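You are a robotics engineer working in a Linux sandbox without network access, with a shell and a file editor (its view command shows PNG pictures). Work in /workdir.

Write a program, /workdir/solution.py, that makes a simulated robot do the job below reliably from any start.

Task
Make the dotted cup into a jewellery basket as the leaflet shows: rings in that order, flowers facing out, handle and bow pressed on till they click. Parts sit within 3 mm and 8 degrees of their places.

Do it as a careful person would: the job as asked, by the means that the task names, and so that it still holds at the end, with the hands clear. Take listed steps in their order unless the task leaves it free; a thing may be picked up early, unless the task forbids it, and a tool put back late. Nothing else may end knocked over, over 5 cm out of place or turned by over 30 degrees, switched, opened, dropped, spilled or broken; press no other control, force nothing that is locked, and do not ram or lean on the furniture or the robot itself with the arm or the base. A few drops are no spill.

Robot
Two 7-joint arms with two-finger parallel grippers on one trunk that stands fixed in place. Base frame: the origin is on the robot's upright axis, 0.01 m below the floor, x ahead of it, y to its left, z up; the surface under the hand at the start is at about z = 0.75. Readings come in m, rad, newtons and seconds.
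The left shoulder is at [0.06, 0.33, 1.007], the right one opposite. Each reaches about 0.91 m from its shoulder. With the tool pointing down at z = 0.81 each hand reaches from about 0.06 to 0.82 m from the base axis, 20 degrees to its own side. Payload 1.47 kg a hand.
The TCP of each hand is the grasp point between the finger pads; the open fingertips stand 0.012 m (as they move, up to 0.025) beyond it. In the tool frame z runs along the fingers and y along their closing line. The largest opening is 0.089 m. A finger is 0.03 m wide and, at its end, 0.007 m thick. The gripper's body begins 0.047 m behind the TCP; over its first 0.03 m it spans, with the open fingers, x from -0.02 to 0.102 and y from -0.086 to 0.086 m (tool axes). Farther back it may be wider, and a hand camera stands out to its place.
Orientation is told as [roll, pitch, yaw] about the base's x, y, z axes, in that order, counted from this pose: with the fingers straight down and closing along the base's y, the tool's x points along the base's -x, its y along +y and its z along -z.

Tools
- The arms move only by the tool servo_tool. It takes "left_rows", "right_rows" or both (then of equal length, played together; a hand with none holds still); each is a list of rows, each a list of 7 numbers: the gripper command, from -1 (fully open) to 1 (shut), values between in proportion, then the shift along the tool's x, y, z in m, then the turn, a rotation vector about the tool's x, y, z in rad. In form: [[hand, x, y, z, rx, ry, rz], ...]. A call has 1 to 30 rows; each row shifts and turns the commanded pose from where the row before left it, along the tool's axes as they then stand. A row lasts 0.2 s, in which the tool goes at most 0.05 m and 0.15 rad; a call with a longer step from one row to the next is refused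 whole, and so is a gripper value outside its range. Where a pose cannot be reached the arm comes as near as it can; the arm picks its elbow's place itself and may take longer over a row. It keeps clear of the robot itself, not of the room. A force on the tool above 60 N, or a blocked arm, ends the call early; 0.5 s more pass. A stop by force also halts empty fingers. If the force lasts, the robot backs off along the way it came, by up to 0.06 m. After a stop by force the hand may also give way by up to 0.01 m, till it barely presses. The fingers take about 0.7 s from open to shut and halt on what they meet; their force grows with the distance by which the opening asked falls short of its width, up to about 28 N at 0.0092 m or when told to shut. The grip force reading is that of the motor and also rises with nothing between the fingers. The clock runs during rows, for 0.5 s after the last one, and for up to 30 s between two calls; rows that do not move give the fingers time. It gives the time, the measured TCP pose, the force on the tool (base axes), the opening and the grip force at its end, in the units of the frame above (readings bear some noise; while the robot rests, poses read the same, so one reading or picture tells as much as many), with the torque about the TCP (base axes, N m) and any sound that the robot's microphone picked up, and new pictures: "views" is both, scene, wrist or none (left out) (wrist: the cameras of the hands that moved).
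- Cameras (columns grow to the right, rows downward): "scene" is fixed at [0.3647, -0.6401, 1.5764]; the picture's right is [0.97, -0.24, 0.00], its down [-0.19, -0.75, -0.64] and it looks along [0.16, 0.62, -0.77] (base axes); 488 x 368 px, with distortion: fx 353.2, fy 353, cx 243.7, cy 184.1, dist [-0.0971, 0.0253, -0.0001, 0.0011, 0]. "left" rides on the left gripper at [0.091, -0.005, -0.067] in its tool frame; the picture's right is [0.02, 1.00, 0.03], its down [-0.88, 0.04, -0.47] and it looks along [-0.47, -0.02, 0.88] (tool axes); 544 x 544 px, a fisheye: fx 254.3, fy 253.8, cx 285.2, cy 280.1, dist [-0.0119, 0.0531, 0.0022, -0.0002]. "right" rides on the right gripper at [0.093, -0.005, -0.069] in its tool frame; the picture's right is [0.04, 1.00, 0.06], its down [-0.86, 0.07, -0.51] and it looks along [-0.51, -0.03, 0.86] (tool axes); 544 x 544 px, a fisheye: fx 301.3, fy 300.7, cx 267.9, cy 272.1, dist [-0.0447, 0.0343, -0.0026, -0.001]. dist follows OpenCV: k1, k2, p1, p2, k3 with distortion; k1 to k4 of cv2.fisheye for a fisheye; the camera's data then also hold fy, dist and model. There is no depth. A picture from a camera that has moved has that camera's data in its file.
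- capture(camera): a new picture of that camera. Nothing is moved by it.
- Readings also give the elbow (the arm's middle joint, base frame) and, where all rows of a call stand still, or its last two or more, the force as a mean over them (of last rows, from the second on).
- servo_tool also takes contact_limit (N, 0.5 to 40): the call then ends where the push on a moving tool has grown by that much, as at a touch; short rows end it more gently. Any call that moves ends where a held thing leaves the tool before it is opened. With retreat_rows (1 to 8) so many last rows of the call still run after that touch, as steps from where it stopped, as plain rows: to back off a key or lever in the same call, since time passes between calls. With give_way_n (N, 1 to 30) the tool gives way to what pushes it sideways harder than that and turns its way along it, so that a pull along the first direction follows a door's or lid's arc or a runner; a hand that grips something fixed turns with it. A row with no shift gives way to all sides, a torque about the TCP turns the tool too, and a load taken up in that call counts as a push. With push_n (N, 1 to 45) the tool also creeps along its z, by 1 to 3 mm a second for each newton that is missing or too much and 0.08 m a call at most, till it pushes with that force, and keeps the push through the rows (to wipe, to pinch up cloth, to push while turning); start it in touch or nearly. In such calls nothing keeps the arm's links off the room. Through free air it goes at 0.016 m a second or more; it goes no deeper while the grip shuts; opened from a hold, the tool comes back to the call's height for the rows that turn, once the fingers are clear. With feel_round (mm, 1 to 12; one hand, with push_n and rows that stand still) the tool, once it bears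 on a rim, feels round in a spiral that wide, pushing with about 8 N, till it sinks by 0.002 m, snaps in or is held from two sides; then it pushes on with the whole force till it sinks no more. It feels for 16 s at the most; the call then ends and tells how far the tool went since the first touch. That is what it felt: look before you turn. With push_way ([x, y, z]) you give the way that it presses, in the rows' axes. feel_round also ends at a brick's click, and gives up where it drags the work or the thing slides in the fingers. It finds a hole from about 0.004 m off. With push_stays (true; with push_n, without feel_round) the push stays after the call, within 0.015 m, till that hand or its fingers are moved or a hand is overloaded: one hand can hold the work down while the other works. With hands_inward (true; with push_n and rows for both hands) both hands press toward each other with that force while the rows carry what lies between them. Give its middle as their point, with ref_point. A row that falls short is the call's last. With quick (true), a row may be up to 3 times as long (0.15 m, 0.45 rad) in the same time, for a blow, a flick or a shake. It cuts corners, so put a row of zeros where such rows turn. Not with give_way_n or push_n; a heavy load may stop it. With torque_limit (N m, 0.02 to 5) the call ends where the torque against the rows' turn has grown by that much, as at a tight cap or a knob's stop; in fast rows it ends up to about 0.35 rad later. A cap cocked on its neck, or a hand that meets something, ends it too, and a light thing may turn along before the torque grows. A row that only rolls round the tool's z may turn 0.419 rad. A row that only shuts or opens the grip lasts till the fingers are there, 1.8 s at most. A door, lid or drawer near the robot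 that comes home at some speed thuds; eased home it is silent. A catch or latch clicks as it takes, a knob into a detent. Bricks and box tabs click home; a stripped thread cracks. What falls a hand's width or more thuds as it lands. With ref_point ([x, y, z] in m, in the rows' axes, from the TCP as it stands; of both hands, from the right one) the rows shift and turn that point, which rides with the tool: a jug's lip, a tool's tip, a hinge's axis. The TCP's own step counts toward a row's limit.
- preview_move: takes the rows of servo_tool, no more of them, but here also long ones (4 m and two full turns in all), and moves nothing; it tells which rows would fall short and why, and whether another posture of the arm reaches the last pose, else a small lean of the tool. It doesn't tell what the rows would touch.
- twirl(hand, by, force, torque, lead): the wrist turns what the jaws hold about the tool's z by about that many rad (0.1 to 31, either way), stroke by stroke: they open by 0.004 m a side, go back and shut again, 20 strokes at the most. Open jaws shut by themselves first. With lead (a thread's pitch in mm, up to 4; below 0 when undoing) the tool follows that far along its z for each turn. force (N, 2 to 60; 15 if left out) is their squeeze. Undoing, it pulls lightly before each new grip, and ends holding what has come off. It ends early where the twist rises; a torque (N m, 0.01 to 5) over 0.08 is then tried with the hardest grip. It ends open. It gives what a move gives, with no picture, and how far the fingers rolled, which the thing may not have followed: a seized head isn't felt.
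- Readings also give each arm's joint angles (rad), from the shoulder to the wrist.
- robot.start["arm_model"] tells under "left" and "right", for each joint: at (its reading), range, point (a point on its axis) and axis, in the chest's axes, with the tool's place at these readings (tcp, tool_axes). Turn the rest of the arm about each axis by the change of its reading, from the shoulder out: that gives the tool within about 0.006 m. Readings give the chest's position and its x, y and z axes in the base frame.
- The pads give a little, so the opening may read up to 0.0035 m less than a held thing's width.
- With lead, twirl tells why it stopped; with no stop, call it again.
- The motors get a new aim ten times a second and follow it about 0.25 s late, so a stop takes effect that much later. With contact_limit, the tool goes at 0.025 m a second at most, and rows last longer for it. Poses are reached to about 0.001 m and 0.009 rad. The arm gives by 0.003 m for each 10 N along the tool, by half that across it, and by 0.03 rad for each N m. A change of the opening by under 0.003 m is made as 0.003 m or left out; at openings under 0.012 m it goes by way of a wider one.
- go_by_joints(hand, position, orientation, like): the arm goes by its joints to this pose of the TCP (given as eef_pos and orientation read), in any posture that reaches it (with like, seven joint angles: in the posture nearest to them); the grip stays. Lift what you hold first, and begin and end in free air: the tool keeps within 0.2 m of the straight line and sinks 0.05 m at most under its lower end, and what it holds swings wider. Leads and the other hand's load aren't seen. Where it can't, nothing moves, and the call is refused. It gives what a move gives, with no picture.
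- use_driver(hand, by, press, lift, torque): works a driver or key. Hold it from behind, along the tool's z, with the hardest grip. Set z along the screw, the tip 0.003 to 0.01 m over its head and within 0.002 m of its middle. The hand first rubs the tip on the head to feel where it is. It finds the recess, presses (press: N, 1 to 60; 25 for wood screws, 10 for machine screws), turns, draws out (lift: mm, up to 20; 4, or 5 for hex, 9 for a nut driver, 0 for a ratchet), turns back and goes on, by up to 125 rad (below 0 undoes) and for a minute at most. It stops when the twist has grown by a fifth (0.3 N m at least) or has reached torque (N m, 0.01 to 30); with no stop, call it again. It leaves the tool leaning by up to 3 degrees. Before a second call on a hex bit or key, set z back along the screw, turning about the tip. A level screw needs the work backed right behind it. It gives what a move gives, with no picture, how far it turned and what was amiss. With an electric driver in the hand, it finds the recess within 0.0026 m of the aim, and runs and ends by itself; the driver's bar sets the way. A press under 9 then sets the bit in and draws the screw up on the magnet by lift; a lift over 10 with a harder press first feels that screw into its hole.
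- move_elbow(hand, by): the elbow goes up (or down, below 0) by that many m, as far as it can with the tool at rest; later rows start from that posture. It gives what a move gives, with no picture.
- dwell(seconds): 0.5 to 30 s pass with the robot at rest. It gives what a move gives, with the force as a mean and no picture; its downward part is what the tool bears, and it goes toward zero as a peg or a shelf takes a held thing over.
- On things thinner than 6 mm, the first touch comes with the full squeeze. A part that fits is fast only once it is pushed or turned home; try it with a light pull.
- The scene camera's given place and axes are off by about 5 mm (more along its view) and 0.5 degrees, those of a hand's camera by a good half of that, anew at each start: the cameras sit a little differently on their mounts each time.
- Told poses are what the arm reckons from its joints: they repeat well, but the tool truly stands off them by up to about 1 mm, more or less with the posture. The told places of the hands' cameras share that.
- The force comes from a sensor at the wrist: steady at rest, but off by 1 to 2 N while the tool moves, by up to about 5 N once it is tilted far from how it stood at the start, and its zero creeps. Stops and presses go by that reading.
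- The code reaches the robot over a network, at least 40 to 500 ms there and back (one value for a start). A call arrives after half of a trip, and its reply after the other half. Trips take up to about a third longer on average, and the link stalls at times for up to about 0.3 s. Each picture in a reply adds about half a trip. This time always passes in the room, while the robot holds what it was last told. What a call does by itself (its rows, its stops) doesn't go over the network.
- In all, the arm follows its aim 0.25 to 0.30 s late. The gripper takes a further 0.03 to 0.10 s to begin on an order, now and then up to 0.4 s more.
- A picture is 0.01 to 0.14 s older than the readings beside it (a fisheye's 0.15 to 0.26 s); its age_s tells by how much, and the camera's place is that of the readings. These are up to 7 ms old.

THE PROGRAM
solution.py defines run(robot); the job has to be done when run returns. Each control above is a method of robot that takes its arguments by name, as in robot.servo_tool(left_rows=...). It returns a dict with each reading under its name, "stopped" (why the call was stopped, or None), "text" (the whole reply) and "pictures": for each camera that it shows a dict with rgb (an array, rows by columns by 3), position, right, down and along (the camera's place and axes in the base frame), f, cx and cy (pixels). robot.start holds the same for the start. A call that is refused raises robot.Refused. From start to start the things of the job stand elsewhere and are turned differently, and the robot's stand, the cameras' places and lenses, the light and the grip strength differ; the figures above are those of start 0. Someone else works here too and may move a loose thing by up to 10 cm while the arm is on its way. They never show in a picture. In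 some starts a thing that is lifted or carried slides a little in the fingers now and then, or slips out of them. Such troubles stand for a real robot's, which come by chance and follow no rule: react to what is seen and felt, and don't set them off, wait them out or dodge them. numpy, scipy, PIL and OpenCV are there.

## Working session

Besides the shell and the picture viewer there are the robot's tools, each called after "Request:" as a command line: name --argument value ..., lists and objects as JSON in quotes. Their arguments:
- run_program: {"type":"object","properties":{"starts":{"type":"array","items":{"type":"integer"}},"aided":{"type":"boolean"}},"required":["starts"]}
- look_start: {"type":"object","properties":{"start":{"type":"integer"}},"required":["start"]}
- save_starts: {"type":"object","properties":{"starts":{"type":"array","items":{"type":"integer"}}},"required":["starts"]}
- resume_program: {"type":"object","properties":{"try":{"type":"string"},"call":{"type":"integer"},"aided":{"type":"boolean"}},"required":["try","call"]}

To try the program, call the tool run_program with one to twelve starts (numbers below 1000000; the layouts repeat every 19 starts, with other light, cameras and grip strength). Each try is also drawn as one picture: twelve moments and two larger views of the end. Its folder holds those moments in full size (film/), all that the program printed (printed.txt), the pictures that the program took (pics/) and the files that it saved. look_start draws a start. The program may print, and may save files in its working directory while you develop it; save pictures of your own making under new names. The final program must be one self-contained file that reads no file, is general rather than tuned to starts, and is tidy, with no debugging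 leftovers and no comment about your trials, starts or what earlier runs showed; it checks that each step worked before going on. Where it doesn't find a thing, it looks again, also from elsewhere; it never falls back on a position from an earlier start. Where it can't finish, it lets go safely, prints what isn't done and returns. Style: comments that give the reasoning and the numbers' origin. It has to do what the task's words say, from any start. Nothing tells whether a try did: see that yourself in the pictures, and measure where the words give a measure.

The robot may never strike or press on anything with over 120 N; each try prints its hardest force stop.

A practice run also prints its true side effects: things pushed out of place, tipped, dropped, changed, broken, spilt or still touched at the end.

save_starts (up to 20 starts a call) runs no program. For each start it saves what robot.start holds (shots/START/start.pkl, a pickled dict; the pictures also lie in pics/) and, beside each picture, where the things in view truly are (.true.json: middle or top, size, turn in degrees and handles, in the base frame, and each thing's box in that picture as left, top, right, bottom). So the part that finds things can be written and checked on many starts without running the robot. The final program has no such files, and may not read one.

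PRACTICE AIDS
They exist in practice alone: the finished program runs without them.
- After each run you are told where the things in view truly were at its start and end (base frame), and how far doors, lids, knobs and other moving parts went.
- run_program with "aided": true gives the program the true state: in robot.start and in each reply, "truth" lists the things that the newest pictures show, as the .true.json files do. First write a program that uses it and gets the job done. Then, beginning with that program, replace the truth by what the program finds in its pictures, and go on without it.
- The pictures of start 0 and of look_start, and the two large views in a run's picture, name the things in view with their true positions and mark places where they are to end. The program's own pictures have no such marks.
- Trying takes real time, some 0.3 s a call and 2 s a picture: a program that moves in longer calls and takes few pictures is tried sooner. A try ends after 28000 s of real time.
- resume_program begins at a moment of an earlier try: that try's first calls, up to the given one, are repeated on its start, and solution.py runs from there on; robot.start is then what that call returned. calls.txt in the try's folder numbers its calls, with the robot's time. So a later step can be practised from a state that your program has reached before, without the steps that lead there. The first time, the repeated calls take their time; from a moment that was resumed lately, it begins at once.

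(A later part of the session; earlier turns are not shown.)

Request:
run_program --starts '[10,11,12,13,14,15,16,17,18,22,24,19]' --aided true

```text
start 10: the program ran to its end; ended at 180 s after 132 calls; force stops 0; side effects: none; picture: runs/011_start10/film.png
truly, at the start (base frame, m): basket body middle [0.722, 0.083, 0.763], turned -76.0 degrees; ring post middle [0.839, 0.26, 0.767], turned 60.0 degrees; wide gold ring middle [0.737, 0.194, 0.754], turned 77.0 degrees; blue stone ring middle [0.666, 0.199, 0.754], turned -78.0 degrees; red stone ring middle [0.742, 0.264, 0.754], turned -44.0 degrees; wide silver ring middle [0.671, 0.269, 0.754], turned -17.0 degrees; white flower peg middle [0.573, -0.278, 0.746], turned -32.0 degrees; yellow flower peg middle [0.666, -0.138, 0.748], turned 163.0 degrees; arched handle middle [0.748, -0.143, 0.791], turned -91.0 degrees; white bow middle [0.738, -0.256, 0.748], turned -15.0 degrees; ring board middle [0.752, 0.264, 0.747], turned -94.0 degrees; trim board middle [0.714, -0.182, 0.751], turned -91.0 degrees
truly, at the end (base frame, m): basket body middle [0.722, 0.083, 0.763], turned -76.0 degrees; ring post middle [0.839, 0.26, 0.767], turned 60.0 degrees; wide gold ring middle [0.737, 0.194, 0.754], turned 77.0 degrees; blue stone ring middle [0.666, 0.199, 0.754], turned -78.0 degrees; red stone ring middle [0.742, 0.264, 0.754], turned -44.0 degrees; wide silver ring middle [0.671, 0.269, 0.754], turned -17.0 degrees; white flower peg middle [0.573, -0.278, 0.746], turned -32.0 degrees; yellow flower peg middle [0.666, -0.138, 0.748], turned 163.0 degrees; arched handle middle [0.748, -0.143, 0.791], turned -91.0 degrees; white bow middle [0.738, -0.256, 0.748], turned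 -15.0 degrees
179.6 132 4.908207967

start 11: the program ran to its end; ended at 168 s after 130 calls; force stops 0; side effects: none; picture: runs/011_start11/film.png
truly, at the start (base frame, m): basket body middle [0.684, -0.013, 0.77], turned -99.0 degrees; ring post middle [0.677, 0.311, 0.774], turned -134.0 degrees; wide gold ring middle [0.634, 0.19, 0.761], turned -86.0 degrees; blue stone ring middle [0.658, 0.254, 0.761], turned -87.0 degrees; red stone ring middle [0.572, 0.213, 0.761], turned 125.0 degrees; wide silver ring middle [0.595, 0.279, 0.761], turned -20.0 degrees; white flower peg middle [0.514, -0.332, 0.756], turned 158.0 degrees; yellow flower peg middle [0.614, -0.364, 0.756], turned 74.0 degrees; arched handle middle [0.677, -0.261, 0.797], turned -111.0 degrees; white bow middle [0.615, -0.173, 0.756], turned 7.0 degrees; trim board middle [0.638, -0.288, 0.759], turned -111.0 degrees; ring board middle [0.667, 0.251, 0.754], turned -109.0 degrees
truly, at the end (base frame, m): basket body middle [0.684, -0.013, 0.77], turned -99.0 degrees; ring post middle [0.677, 0.311, 0.774], turned -134.0 degrees; wide gold ring middle [0.634, 0.19, 0.761], turned -86.0 degrees; blue stone ring middle [0.658, 0.254, 0.761], turned -87.0 degrees; red stone ring middle [0.572, 0.213, 0.761], turned 125.0 degrees; wide silver ring middle [0.595, 0.279, 0.761], turned -20.0 degrees; white flower peg middle [0.514, -0.332, 0.756], turned 158.0 degrees; yellow flower peg middle [0.614, -0.364, 0.756], turned 74.0 degrees; arched handle middle [0.677, -0.261, 0.797], turned -111.0 degrees; white bow middle [0.615, -0.173, 0.756], turned 7.0 degrees; trim board middle [0.638, -0.288, 0.759], turned -111.0 degrees; ring board middle [0.667,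 0.251, 0.754], turned -109.0 degrees
168.1 130 4.799407169

start 12: the program ran to its end; ended at 187 s after 132 calls; force stops 0; side effects: none; picture: runs/011_start12/film.png
truly, at the start (base frame, m): basket body middle [0.644, -0.107, 0.762], turned -89.0 degrees; ring post middle [0.788, 0.164, 0.765], turned 120.0 degrees; wide gold ring middle [0.609, 0.186, 0.752], turned 79.0 degrees; blue stone ring middle [0.664, 0.107, 0.752], turned -58.0 degrees; red stone ring middle [0.676, 0.173, 0.752], turned -31.0 degrees; wide silver ring middle [0.597, 0.119, 0.752], turned -25.0 degrees; white flower peg middle [0.419, -0.402, 0.752], turned 59.0 degrees; yellow flower peg middle [0.586, -0.424, 0.747], turned -165.0 degrees; arched handle middle [0.607, -0.302, 0.788], turned -93.0 degrees; white bow middle [0.593, -0.244, 0.747], turned -114.0 degrees; trim board middle [0.579, -0.339, 0.75], turned -93.0 degrees
truly, at the end (base frame, m): basket body middle [0.644, -0.107, 0.762], turned -89.0 degrees; ring post middle [0.788, 0.164, 0.765], turned 120.0 degrees; wide gold ring middle [0.609, 0.186, 0.752], turned 79.0 degrees; blue stone ring middle [0.664, 0.107, 0.752], turned -58.0 degrees; red stone ring middle [0.676, 0.173, 0.752], turned -31.0 degrees; wide silver ring middle [0.597, 0.119, 0.752], turned -25.0 degrees; white flower peg middle [0.419, -0.402, 0.752], turned 59.0 degrees; yellow flower peg middle [0.586, -0.424, 0.747], turned -165.0 degrees; arched handle middle [0.607, -0.302, 0.788], turned -93.0 degrees; white bow middle [0.593, -0.244, 0.747], turned -114.0 degrees; trim board middle [0.579, -0.339, 0.75], turned -93.0 degrees
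186.7 132 4.999428669

start 13: the program ran to its end; ended at 195 s after 137 calls; force stops 0; side effects: none; picture: runs/011_start13/film.png
truly, at the start (base frame, m): basket body middle [0.656, 0.042, 0.762], turned -94.0 degrees; ring post middle [0.676, 0.342, 0.766], turned -81.0 degrees; wide gold ring middle [0.669, 0.259, 0.752], turned -77.0 degrees; blue stone ring middle [0.671, 0.187, 0.752], turned 97.0 degrees; red stone ring middle [0.598, 0.184, 0.752], turned 154.0 degrees; wide silver ring middle [0.596, 0.257, 0.752], turned 176.0 degrees; white flower peg middle [0.47, -0.299, 0.752], turned -139.0 degrees; yellow flower peg middle [0.763, -0.182, 0.747], turned 172.0 degrees; arched handle middle [0.661, -0.211, 0.791], turned -93.0 degrees; white bow middle [0.633, -0.25, 0.747], turned -102.0 degrees; trim board middle [0.63, -0.251, 0.75], turned -93.0 degrees; ring board middle [0.679, 0.26, 0.745], turned -88.0 degrees; jewellery basket leaflet middle [0.911, -0.043, 0.868], turned -97.0 degrees
truly, at the end (base frame, m): basket body middle [0.656, 0.042, 0.762], turned -94.0 degrees; ring post middle [0.676, 0.342, 0.766], turned -81.0 degrees; red stone ring middle [0.598, 0.184, 0.752], turned 154.0 degrees; white flower peg middle [0.47, -0.299, 0.752], turned -139.0 degrees; yellow flower peg middle [0.763, -0.182, 0.747], turned 172.0 degrees; arched handle middle [0.661, -0.211, 0.791], turned -93.0 degrees; white bow middle [0.633, -0.25, 0.747], turned -102.0 degrees; trim board middle [0.63, -0.251, 0.75], turned -93.0 degrees; ring board middle [0.679, 0.26, 0.745], turned -88.0 degrees
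truly, parts that move: teal box left side turns from 90 (shut) to 0 (open) degrees: -0 at the start, -0 to -0 on the way, -0 at the end
194.6 137 5.550331208

start 14: the program ran to its end; ended at 188 s after 135 calls; force stops 0; side effects: none; picture: runs/011_start14/film.png
truly, at the start (base frame, m): basket body middle [0.779, -0.019, 0.76], turned -108.0 degrees; ring post middle [0.715, 0.346, 0.763], turned -124.0 degrees; wide gold ring middle [0.681, 0.3, 0.751], turned -104.0 degrees; blue stone ring middle [0.659, 0.237, 0.751], turned -103.0 degrees; red stone ring middle [0.744, 0.278, 0.751], turned 109.0 degrees; wide silver ring middle [0.722, 0.215, 0.751], turned 138.0 degrees; white flower peg middle [0.61, -0.136, 0.751], turned 155.0 degrees; yellow flower peg middle [0.683, -0.34, 0.746], turned -83.0 degrees; arched handle middle [0.709, -0.238, 0.786], turned -89.0 degrees; white bow middle [0.782, -0.299, 0.745], turned 51.0 degrees; white t-shirt middle [0.523, -0.753, 0.763], its own corners (two of the hem, then the upper outer ends) [[0.583, -0.778, 0.737], [0.565, -0.688, 0.737], [0.538, -0.658, 0.737], [0.557, -0.839, 0.737]], the middle of its top edge [0.426, -0.72, 0.737], 20% lying open
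truly, at the end (base frame, m): basket body middle [0.779, -0.019, 0.76], turned -108.0 degrees; ring post middle [0.715, 0.346, 0.763], turned -124.0 degrees; wide gold ring middle [0.681, 0.3, 0.751], turned -104.0 degrees; blue stone ring middle [0.659, 0.237, 0.751], turned -103.0 degrees; red stone ring middle [0.744, 0.278, 0.751], turned 109.0 degrees; wide silver ring middle [0.722, 0.215, 0.751], turned 138.0 degrees; white flower peg middle [0.61, -0.136, 0.751], turned 155.0 degrees; yellow flower peg middle [0.683, -0.34, 0.746], turned -83.0 degrees; arched handle middle [0.709, -0.238, 0.786], turned -89.0 degrees; white bow middle [0.782, -0.299, 0.745], turned 51.0 degrees; trim board middle [0.683, -0.276, 0.748], turned -89.0 degrees
188.3 135 5.132837138

start 15: the program ran to its end; ended at 183 s after 145 calls; force stops 0; side effects: none; picture: runs/011_start15/film.png
truly, at the start (base frame, m): basket body middle [0.748, -0.297, 0.766], turned -130.0 degrees; ring post middle [0.827, -0.074, 0.769], turned 46.0 degrees; wide gold ring middle [0.674, -0.044, 0.756], turned -82.0 degrees; blue stone ring middle [0.756, 0.016, 0.756], turned 88.0 degrees; red stone ring middle [0.685, 0.027, 0.756], turned 113.0 degrees; wide silver ring middle [0.745, -0.055, 0.756], turned -40.0 degrees; white flower peg middle [0.51, -0.554, 0.751], turned 33.0 degrees; yellow flower peg middle [0.773, -0.408, 0.756], turned -61.0 degrees; arched handle middle [0.678, -0.48, 0.794], turned -103.0 degrees; white bow middle [0.692, -0.417, 0.75], turned -3.0 degrees; trim board middle [0.641, -0.513, 0.753], turned -103.0 degrees
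truly, at the end (base frame, m): basket body middle [0.748, -0.297, 0.766], turned -130.0 degrees; ring post middle [0.827, -0.074, 0.769], turned 46.0 degrees; wide gold ring middle [0.674, -0.044, 0.756], turned -82.0 degrees; blue stone ring middle [0.756, 0.016, 0.756], turned 88.0 degrees; red stone ring middle [0.685, 0.027, 0.756], turned 113.0 degrees; wide silver ring middle [0.745, -0.055, 0.756], turned -40.0 degrees; white flower peg middle [0.51, -0.554, 0.751], turned 33.0 degrees; yellow flower peg middle [0.773, -0.408, 0.756], turned -61.0 degrees; arched handle middle [0.678, -0.48, 0.794], turned -103.0 degrees; white bow middle [0.692, -0.417, 0.75], turned -3.0 degrees; trim board middle [0.641, -0.513, 0.753], turned -103.0 degrees
183.4 145 5.415224877

start 16: the program ran to its end; ended at 167 s after 134 calls; force stops 0; side effects: none; picture: runs/011_start16/film.png
truly, at the start (base frame, m): basket body middle [0.708, -0.108, 0.76], turned -126.0 degrees; ring post middle [0.857, 0.207, 0.764], turned 33.0 degrees; wide gold ring middle [0.662, 0.193, 0.751], turned 52.0 degrees; blue stone ring middle [0.718, 0.156, 0.751], turned 72.0 degrees; red stone ring middle [0.756, 0.213, 0.751], turned 95.0 degrees; wide silver ring middle [0.699, 0.25, 0.751], turned -41.0 degrees; white flower peg middle [0.519, -0.303, 0.746], turned 129.0 degrees; yellow flower peg middle [0.733, -0.237, 0.746], turned -115.0 degrees; arched handle middle [0.664, -0.298, 0.787], turned -95.0 degrees; white bow middle [0.623, -0.279, 0.746], turned -88.0 degrees; trim board middle [0.634, -0.335, 0.749], turned -95.0 degrees
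truly, at the end (base frame, m): basket body middle [0.708, -0.108, 0.76], turned -126.0 degrees; ring post middle [0.857, 0.207, 0.764], turned 33.0 degrees; wide gold ring middle [0.662, 0.193, 0.751], turned 52.0 degrees; blue stone ring middle [0.718, 0.156, 0.751], turned 72.0 degrees; red stone ring middle [0.756, 0.213, 0.751], turned 95.0 degrees; wide silver ring middle [0.699, 0.25, 0.751], turned -41.0 degrees; white flower peg middle [0.519, -0.303, 0.746], turned 129.0 degrees; yellow flower peg middle [0.733, -0.237, 0.746], turned -115.0 degrees; arched handle middle [0.664, -0.298, 0.787], turned -95.0 degrees; white bow middle [0.623, -0.279, 0.746], turned -88.0 degrees; trim board middle [0.634, -0.335, 0.749], turned -95.0 degrees
166.5 134 5.038777119

start 17: the program ran to its end; ended at 166 s after 130 calls; force stops 0; side effects: none; picture: runs/011_start17/film.png
truly, at the start (base frame, m): basket body middle [0.62, 0.084, 0.774], turned -62.0 degrees; ring post middle [0.652, 0.408, 0.777], turned -33.0 degrees; wide gold ring middle [0.501, 0.33, 0.763], turned -74.0 degrees; blue stone ring middle [0.576, 0.336, 0.763], turned 114.0 degrees; red stone ring middle [0.582, 0.261, 0.763], turned -44.0 degrees; wide silver ring middle [0.507, 0.255, 0.763], turned -24.0 degrees; white flower peg middle [0.507, -0.314, 0.758], turned -136.0 degrees; yellow flower peg middle [0.649, -0.347, 0.758], turned -18.0 degrees; arched handle middle [0.637, -0.243, 0.803], turned -90.0 degrees; white bow middle [0.547, -0.186, 0.758], turned 76.0 degrees; ring board middle [0.587, 0.337, 0.756], turned -85.0 degrees; trim board middle [0.608, -0.286, 0.761], turned -90.0 degrees
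truly, at the end (base frame, m): basket body middle [0.62, 0.084, 0.774], turned -62.0 degrees; ring post middle [0.652, 0.408, 0.777], turned -33.0 degrees; wide gold ring middle [0.501, 0.33, 0.763], turned -74.0 degrees; blue stone ring middle [0.576, 0.336, 0.763], turned 114.0 degrees; red stone ring middle [0.582, 0.261, 0.763], turned -44.0 degrees; wide silver ring middle [0.507, 0.255, 0.763], turned -24.0 degrees; white flower peg middle [0.507, -0.314, 0.758], turned -136.0 degrees; yellow flower peg middle [0.649, -0.347, 0.758], turned -18.0 degrees; arched handle middle [0.637, -0.243, 0.803], turned -90.0 degrees; white bow middle [0.547, -0.186, 0.758], turned 76.0 degrees; ring board middle [0.587, 0.337, 0.756], turned -85.0 degrees; trim board middle [0.608, -0.286, 0.761], turned -90.0 degrees
166.1 130 4.81694091

start 18: the program ran to its end; ended at 214 s after 144 calls; force stops 0; side effects: none; picture: runs/011_start18/film.png
truly, at the start (base frame, m): basket body middle [0.634, 0.096, 0.775], turned -98.0 degrees; ring post middle [0.527, 0.409, 0.779], turned -140.0 degrees; wide gold ring middle [0.539, 0.336, 0.765], turned -52.0 degrees; blue stone ring middle [0.635, 0.295, 0.765], turned 143.0 degrees; red stone ring middle [0.607, 0.363, 0.765], turned 167.0 degrees; wide silver ring middle [0.567, 0.268, 0.765], turned -173.0 degrees; white flower peg middle [0.557, -0.104, 0.76], turned -52.0 degrees; yellow flower peg middle [0.658, -0.276, 0.76], turned 67.0 degrees; arched handle middle [0.696, -0.118, 0.804], turned -94.0 degrees; white bow middle [0.787, -0.117, 0.76], turned -91.0 degrees; ring board middle [0.617, 0.367, 0.758], turned -68.0 degrees; trim board middle [0.659, -0.157, 0.763], turned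 -94.0 degrees
truly, at the end (base frame, m): basket body middle [0.634, 0.096, 0.775], turned -98.0 degrees; ring post middle [0.527, 0.409, 0.779], turned -140.0 degrees; wide gold ring middle [0.539, 0.336, 0.765], turned -52.0 degrees; blue stone ring middle [0.635, 0.295, 0.765], turned 143.0 degrees; red stone ring middle [0.607, 0.363, 0.765], turned 167.0 degrees; wide silver ring middle [0.567, 0.268, 0.765], turned -173.0 degrees; white flower peg middle [0.557, -0.104, 0.76], turned -52.0 degrees; yellow flower peg middle [0.658, -0.276, 0.76], turned 67.0 degrees; arched handle middle [0.696, -0.118, 0.804], turned -94.0 degrees; white bow middle [0.787, -0.117, 0.76], turned -91.0 degrees; ring board middle [0.617, 0.367, 0.758], turned -68.0 degrees
214.0 144 5.375037939

start 22: the program ran to its end; ended at 204 s after 146 calls; force stops 0; side effects: none; picture: runs/011_start22/film.png
truly, at the start (base frame, m): basket body middle [0.717, -0.238, 0.761], turned -97.0 degrees; ring post middle [0.794, -0.046, 0.764], turned 109.0 degrees; wide gold ring middle [0.722, 0.056, 0.75], turned 70.0 degrees; blue stone ring middle [0.706, -0.016, 0.75], turned 86.0 degrees; red stone ring middle [0.65, 0.073, 0.75], turned 119.0 degrees; wide silver ring middle [0.633, 0.0, 0.75], turned 138.0 degrees; white flower peg middle [0.441, -0.481, 0.75], turned 130.0 degrees; yellow flower peg middle [0.606, -0.504, 0.745], turned 54.0 degrees; arched handle middle [0.631, -0.52, 0.79], turned -110.0 degrees; white bow middle [0.509, -0.561, 0.745], turned -99.0 degrees; ring board middle [0.733, 0.054, 0.743], turned -103.0 degrees; trim board middle [0.588, -0.549, 0.748], turned -110.0 degrees
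truly, at the end (base frame, m): basket body middle [0.717, -0.238, 0.761], turned -97.0 degrees; ring post middle [0.794, -0.046, 0.764], turned 109.0 degrees; wide gold ring middle [0.722, 0.056, 0.75], turned 70.0 degrees; blue stone ring middle [0.706, -0.016, 0.75], turned 86.0 degrees; red stone ring middle [0.65, 0.073, 0.75], turned 119.0 degrees; wide silver ring middle [0.633, 0.0, 0.75], turned 138.0 degrees; white flower peg middle [0.441, -0.481, 0.75], turned 130.0 degrees; yellow flower peg middle [0.606, -0.504, 0.745], turned 54.0 degrees; arched handle middle [0.631, -0.52, 0.79], turned -110.0 degrees; white bow middle [0.509, -0.561, 0.745], turned -99.0 degrees; trim board middle [0.588, -0.549, 0.748], turned -110.0 degrees
204.1 146 5.500545551

start 24: the program ran to its end; ended at 205 s after 136 calls; force stops 0; side effects: none; picture: runs/011_start24/film.png
truly, at the start (base frame, m): basket body middle [0.685, 0.124, 0.757], turned -96.0 degrees; ring post middle [0.812, 0.378, 0.76], turned 45.0 degrees; wide gold ring middle [0.692, 0.336, 0.747], turned 91.0 degrees; blue stone ring middle [0.627, 0.262, 0.747], turned 107.0 degrees; red stone ring middle [0.697, 0.267, 0.747], turned -19.0 degrees; wide silver ring middle [0.622, 0.331, 0.747], turned 176.0 degrees; white flower peg middle [0.513, -0.19, 0.747], turned 16.0 degrees; yellow flower peg middle [0.81, -0.132, 0.742], turned 49.0 degrees; arched handle middle [0.703, -0.161, 0.784], turned -103.0 degrees; white bow middle [0.627, -0.292, 0.742], turned 165.0 degrees; ring board middle [0.702, 0.337, 0.74], turned -86.0 degrees; trim board middle [0.667, -0.194, 0.745], turned -103.0 degrees
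truly, at the end (base frame, m): basket body middle [0.667, 0.113, 0.757], turned -96.0 degrees; ring post middle [0.812, 0.378, 0.76], turned 45.0 degrees; wide gold ring middle [0.692, 0.336, 0.747], turned 91.0 degrees; blue stone ring middle [0.627, 0.262, 0.747], turned 107.0 degrees; red stone ring middle [0.697, 0.267, 0.747], turned -19.0 degrees; wide silver ring middle [0.622, 0.331, 0.747], turned 176.0 degrees; white flower peg middle [0.513, -0.19, 0.747], turned 16.0 degrees; yellow flower peg middle [0.81, -0.132, 0.742], turned 49.0 degrees; arched handle middle [0.703, -0.161, 0.784], turned -103.0 degrees; white bow middle [0.627, -0.292, 0.742], turned 165.0 degrees
204.8 136 5.140681899

start 19: the program ran to its end; ended at 229 s after 136 calls; force stops 0; side effects: none; picture: runs/011_start19/film.png
truly, at the start (base frame, m): basket body middle [0.631, 0.037, 0.774], turned -88.0 degrees; ring post middle [0.707, 0.161, 0.777], turned -99.0 degrees; wide gold ring middle [0.557, 0.164, 0.765], turned -87.0 degrees; blue stone ring middle [0.624, 0.166, 0.765], turned 124.0 degrees; red stone ring middle [0.622, 0.233, 0.765], turned 159.0 degrees; wide silver ring middle [0.555, 0.231, 0.765], turned 175.0 degrees; white flower peg middle [0.475, -0.36, 0.76], turned -165.0 degrees; yellow flower peg middle [0.549, -0.177, 0.765], turned -41.0 degrees; arched handle middle [0.627, -0.286, 0.801], turned -97.0 degrees; white bow middle [0.72, -0.32, 0.76], turned 27.0 degrees; trim board middle [0.596, -0.321, 0.762], turned -97.0 degrees; ring board middle [0.632, 0.233, 0.758], turned -89.0 degrees
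truly, at the end (base frame, m): basket body middle [0.631, 0.037, 0.774], turned -88.0 degrees; ring post middle [0.707, 0.161, 0.777], turned -99.0 degrees; wide gold ring middle [0.557, 0.164, 0.765], turned -87.0 degrees; blue stone ring middle [0.624, 0.166, 0.765], turned 124.0 degrees; red stone ring middle [0.622, 0.233, 0.765], turned 159.0 degrees; wide silver ring middle [0.555, 0.231, 0.765], turned 175.0 degrees; white flower peg middle [0.475, -0.36, 0.76], turned -165.0 degrees; yellow flower peg middle [0.549, -0.177, 0.765], turned -41.0 degrees; arched handle middle [0.627, -0.286, 0.801], turned -97.0 degrees; white bow middle [0.72, -0.32, 0.76], turned 27.0 degrees; trim board middle [0.596, -0.321, 0.762], turned -97.0 degrees; ring board middle [0.632, 0.233, 0.758], turned -89.0 degrees
228.5 136 5.026413868
```

```bash
cd /workdir && ls . src dev runs | head -120 && cat src/10_geometry.py
```

```text
.:
__pycache__
dev
pics
runs
shots
solution.py
src
start0
tmp

dev:
base.py
build.sh
c1.py
c2.py
c3.py
c4.py
c5.py
c6.py
cam.py
e1.py
e2.py
e3.py
e4.py
e5.py
e6.py
lib.py
mont.py
spy.py
t_kin.py
truths.py

runs:
002_start13
003_start17
004_start17
005_start17
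006_start17
007_start0
007_start13
007_start17
007_start8
009_start1
010_start0
010_start1
010_start2
010_start3
010_start4
010_start5
010_start6
010_start7
010_start8
010_start9
011_start10
011_start11
011_start12
011_start13
011_start14
011_start15
011_start16
011_start17
011_start18
011_start19
011_start22
011_start24

src:
10_geometry.py
20_models.py
30_vision.py
50_arm.py
60_bench.py
import functools
import itertools

import cv2
import numpy as np
from scipy.spatial import ConvexHull
from scipy.spatial.transform import Rotation

MM, DEG = 1e-3, np.pi / 180
X, Y, Z = np.eye(3)


# ---------------------------------------------------------------- poses (4 x 4 matrices)

def unit(v):
    v = np.asarray(v, float)
    return v / (np.linalg.norm(v, axis=-1, keepdims=True) + 1e-12)


def rigid(axes, place=(0, 0, 0)):
    pose = np.eye(4)
    pose[:3, :3], pose[:3, 3] = axes, place
    return pose


def shift(by):
    return rigid(np.eye(3), by)


def turn(rotvec):
    return rigid(cv2.Rodrigues(np.asarray(rotvec, float))[0])


def inverse(pose):
    return rigid(pose[:3, :3].T, -pose[:3, 3] @ pose[:3, :3])


def carry(pose, points):
    return np.asarray(points) @ pose[:3, :3].T + pose[:3, 3]


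def rotvec(pose):
    return Rotation.from_matrix(pose[:3, :3]).as_rotvec()


def frame(z, x, place=(0, 0, 0)):
    """The pose with this z axis whose x axis comes nearest to the given one."""
    z = unit(z)
    y = unit(np.cross(z, x))
    return rigid(np.array([np.cross(y, z), y, z]).T, place)


def apart(a, b):
    """Distance and angle between two poses."""
    cosine = (np.trace(a[:3, :3].T @ b[:3, :3]) - 1) / 2
    return np.linalg.norm(a[:3, 3] - b[:3, 3]), np.arccos(np.clip(cosine, -1, 1))


def heading(v):
    return np.arctan2(v[1], v[0])


def wrap(angle, period=2 * np.pi):
    return (angle + period / 2) % period - period / 2


# ---------------------------------------------------------------- shapes

# For each colour, a mix of log red, green and blue that is higher on it than on what is around.
TINGES = dict(white=(-0.6, 0, 1), black=(-1, 0, 0), red=(1, -1, 0), blue=(-1, 0, 1),
              yellow=(0, 1, -1))


def box(x, y, z):
    """Corners of a box; each extent is (low, high), or one number for -n to n."""
    spans = [(-s, s) if np.isscalar(s) else s for s in (x, y, z)]
    return np.array(list(itertools.product(*spans)), float)


def circle(radius, z, at=(0, 0), count=24):
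    a = np.arange(count) * 2 * np.pi / count
    return np.c_[at[0] + radius * np.cos(a), at[1] + radius * np.sin(a), np.full(count, z)]


def lathe(*profile, at=(0, 0), count=24):
    """Corners of a turned piece, from (radius, height) pairs."""
    return np.vstack([circle(r, z, at, count) for r, z in profile])


def spread(a, b, gap):
    """Middles of pieces no longer than gap along the segments a-b, and each one's segment."""
    counts = np.ceil(np.linalg.norm(b - a, axis=1) / gap - 1e-9).astype(int)
    which = np.repeat(np.arange(len(a)), counts)
    along = (np.concatenate([np.arange(n) for n in counts]) + 0.5)[:, None]
    steps = (b - a)[which] / counts[which, None]
    return a[which] + along * steps, steps, which


class Piece:
    """A convex piece, given by its corners in mm. One that isn't drawn only hides and blocks."""

    def __init__(self, corners, colour='', drawn=True):
        self.corners, self.colour, self.drawn = corners * MM, colour, drawn
        self.hull = ConvexHull(self.corners)
        self.planes = np.unique(self.hull.equations.round(6), axis=0)

    def bare(self, rows, pieces):
        """Leaves out the points that are buried in other pieces, or on a seam within one colour."""
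        for other in pieces:
            if other is not self and other.drawn:
                outside = (rows[:, 0] @ other.planes[:, :3].T + other.planes[:, 3]).max(1)
                rows = rows[outside > (0.02 if other.colour == self.colour else -0.02) * MM]
        return rows

    def edges(self, gap):
        """Bits of edge: middle, extent, the normals of the two faces, the way out, the tinge."""
        hull, normals = self.hull, self.hull.equations[:, :3]
        face, side = np.nonzero(hull.neighbors > np.arange(len(normals))[:, None])
        one, other = normals[face], normals[hull.neighbors[face, side]]
        real = (one * other).sum(1) < 0.9999
        ends = [self.corners[hull.simplices[face, (side + k) % 3]][real] for k in (1, 2)]
        points, steps, which = spread(*ends, gap)
        one, other = one[real][which], other[real][which]
        tinge = np.broadcast_to(TINGES.get(self.colour, 0), points.shape)
        return np.stack([points, steps, one, other, one + other, tinge], 1)

    def skin(self, gap):
        """Points strewn over the faces, with their normals."""
        a, b, c = self.corners[self.hull.simplices].transpose(1, 0, 2)
        area = np.cumsum(np.linalg.norm(np.cross(b - a, c - a), axis=1)) / 2
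        k = np.arange(int(area[-1] / gap ** 2) + 1) + 0.5
        face = np.searchsorted(area, k / len(k) * area[-1])
        u, v = np.sqrt(k * 0.7549 % 1)[:, None], (k * 0.5698 % 1)[:, None]  # an even sequence
        points = a[face] * (1 - u) + b[face] * u * (1 - v) + c[face] * u * v
        return np.stack([points, self.hull.equations[face, :3]], 1)


def brim(radius, z, colour, hole, at=(0, 0), count=24):
    """The edge of a level round face, or of a hole in one, in the form of Piece.edges."""
    points = circle(radius, z, at, count) * MM
    out = circle(1, 0, count=count)
    fields = (points, np.cross(Z, out) * radius * MM * 2 * np.pi / count, Z, 0,
              -out if hole else out, TINGES.get(colour, 0))
    return np.stack([np.broadcast_to(field, points.shape) for field in fields], 1)


class Shape:
    """A union of convex pieces: what the cameras look for and the planner keeps clear of."""

    def __init__(self, pieces, marks=(), gap=1.5 * MM):
        self.planes = np.vstack([p.planes for p in pieces])
        self.starts = np.cumsum([0] + [len(p.planes) for p in pieces[:-1]])
        self.corners = np.vstack([p.corners for p in pieces])
        self.middle = (self.corners.min(0) + self.corners.max(0)) / 2
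        self.radius = np.linalg.norm(self.corners - self.middle, axis=1).max()
        edges, skin, colours = list(marks), [], []
        for piece in pieces:
            if piece.drawn:
                edges.append(piece.bare(piece.edges(gap), pieces))
            skin.append(piece.bare(piece.skin(gap if piece.drawn else 2 * gap), pieces))
            colours += [piece.colour] * len(skin[-1])
        self.edges, self.skin, self.colours = np.vstack(edges), np.vstack(skin), np.array(colours)
        # Faces that meet at under 50 degrees are facets of a round surface: no line shows there.
        self.sharp = (self.edges[:, 2] * self.edges[:, 3]).sum(1) < np.cos(50 * DEG)
        self.cloud = np.vstack([self.corners, self.skin[::3, 0]])

    def distance(self, points):
        """Roughly (never too much) how far the points lie from the nearest piece."""
        heights = points @ self.planes[:, :3].T + self.planes[:, 3]
        return np.maximum.reduceat(heights, self.starts, 1).min(1)

    def hides(self, points, eye, margin):
        """Which of the lines from the points to the eye pass through a piece grown by margin."""
        planes = self.planes.astype(np.float32)
        heights = points.astype(np.float32) @ planes[:, :3].T + (planes[:, 3] - np.float32(margin))
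        climb = (eye - points).astype(np.float32) @ planes[:, :3].T
        crossing = -heights / np.where(climb == 0, np.float32(1e-12), climb)
        enter = np.maximum.reduceat(np.where(climb < 0, crossing, 0), self.starts, 1)
        leave = np.minimum.reduceat(np.where(climb >= 0, crossing, 1), self.starts, 1)
        return (np.maximum(enter, 0) < np.minimum(leave, 1)).any(1)


class Body:
    """A shape of some size at some pose in the base frame."""

    def __init__(self, shape, pose, size=1.0, name=''):
        self.shape, self.pose, self.size, self.name = shape, pose, size, name

    def at(self, pose):
        return Body(self.shape, pose, self.size, self.name)

    def outward(self, points):
        return carry(self.pose, np.asarray(points) * self.size)

    def inward(self, points):
        return carry(inverse(self.pose), points) / self.size

    @property
    def middle(self):
        return self.outward(self.shape.middle)

    @property
    def radius(self):
        return self.shape.radius * self.size

    @property
    def bottom(self):
        return self.outward(self.shape.corners)[:, 2].min()

    def distance(self, points):
        return self.shape.distance(self.inward(points)) * self.size

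    def hides(self, points, eye, margin):
        rays, middle = unit(points - eye), self.middle - eye
        near = middle @ middle - (rays @ middle) ** 2 < (self.radius + 2 * MM) ** 2
        hidden = np.zeros(len(points), bool)
        if near.any():
            hidden[near] = self.shape.hides(self.inward(points[near]), self.inward(eye), margin)
        return hidden
```

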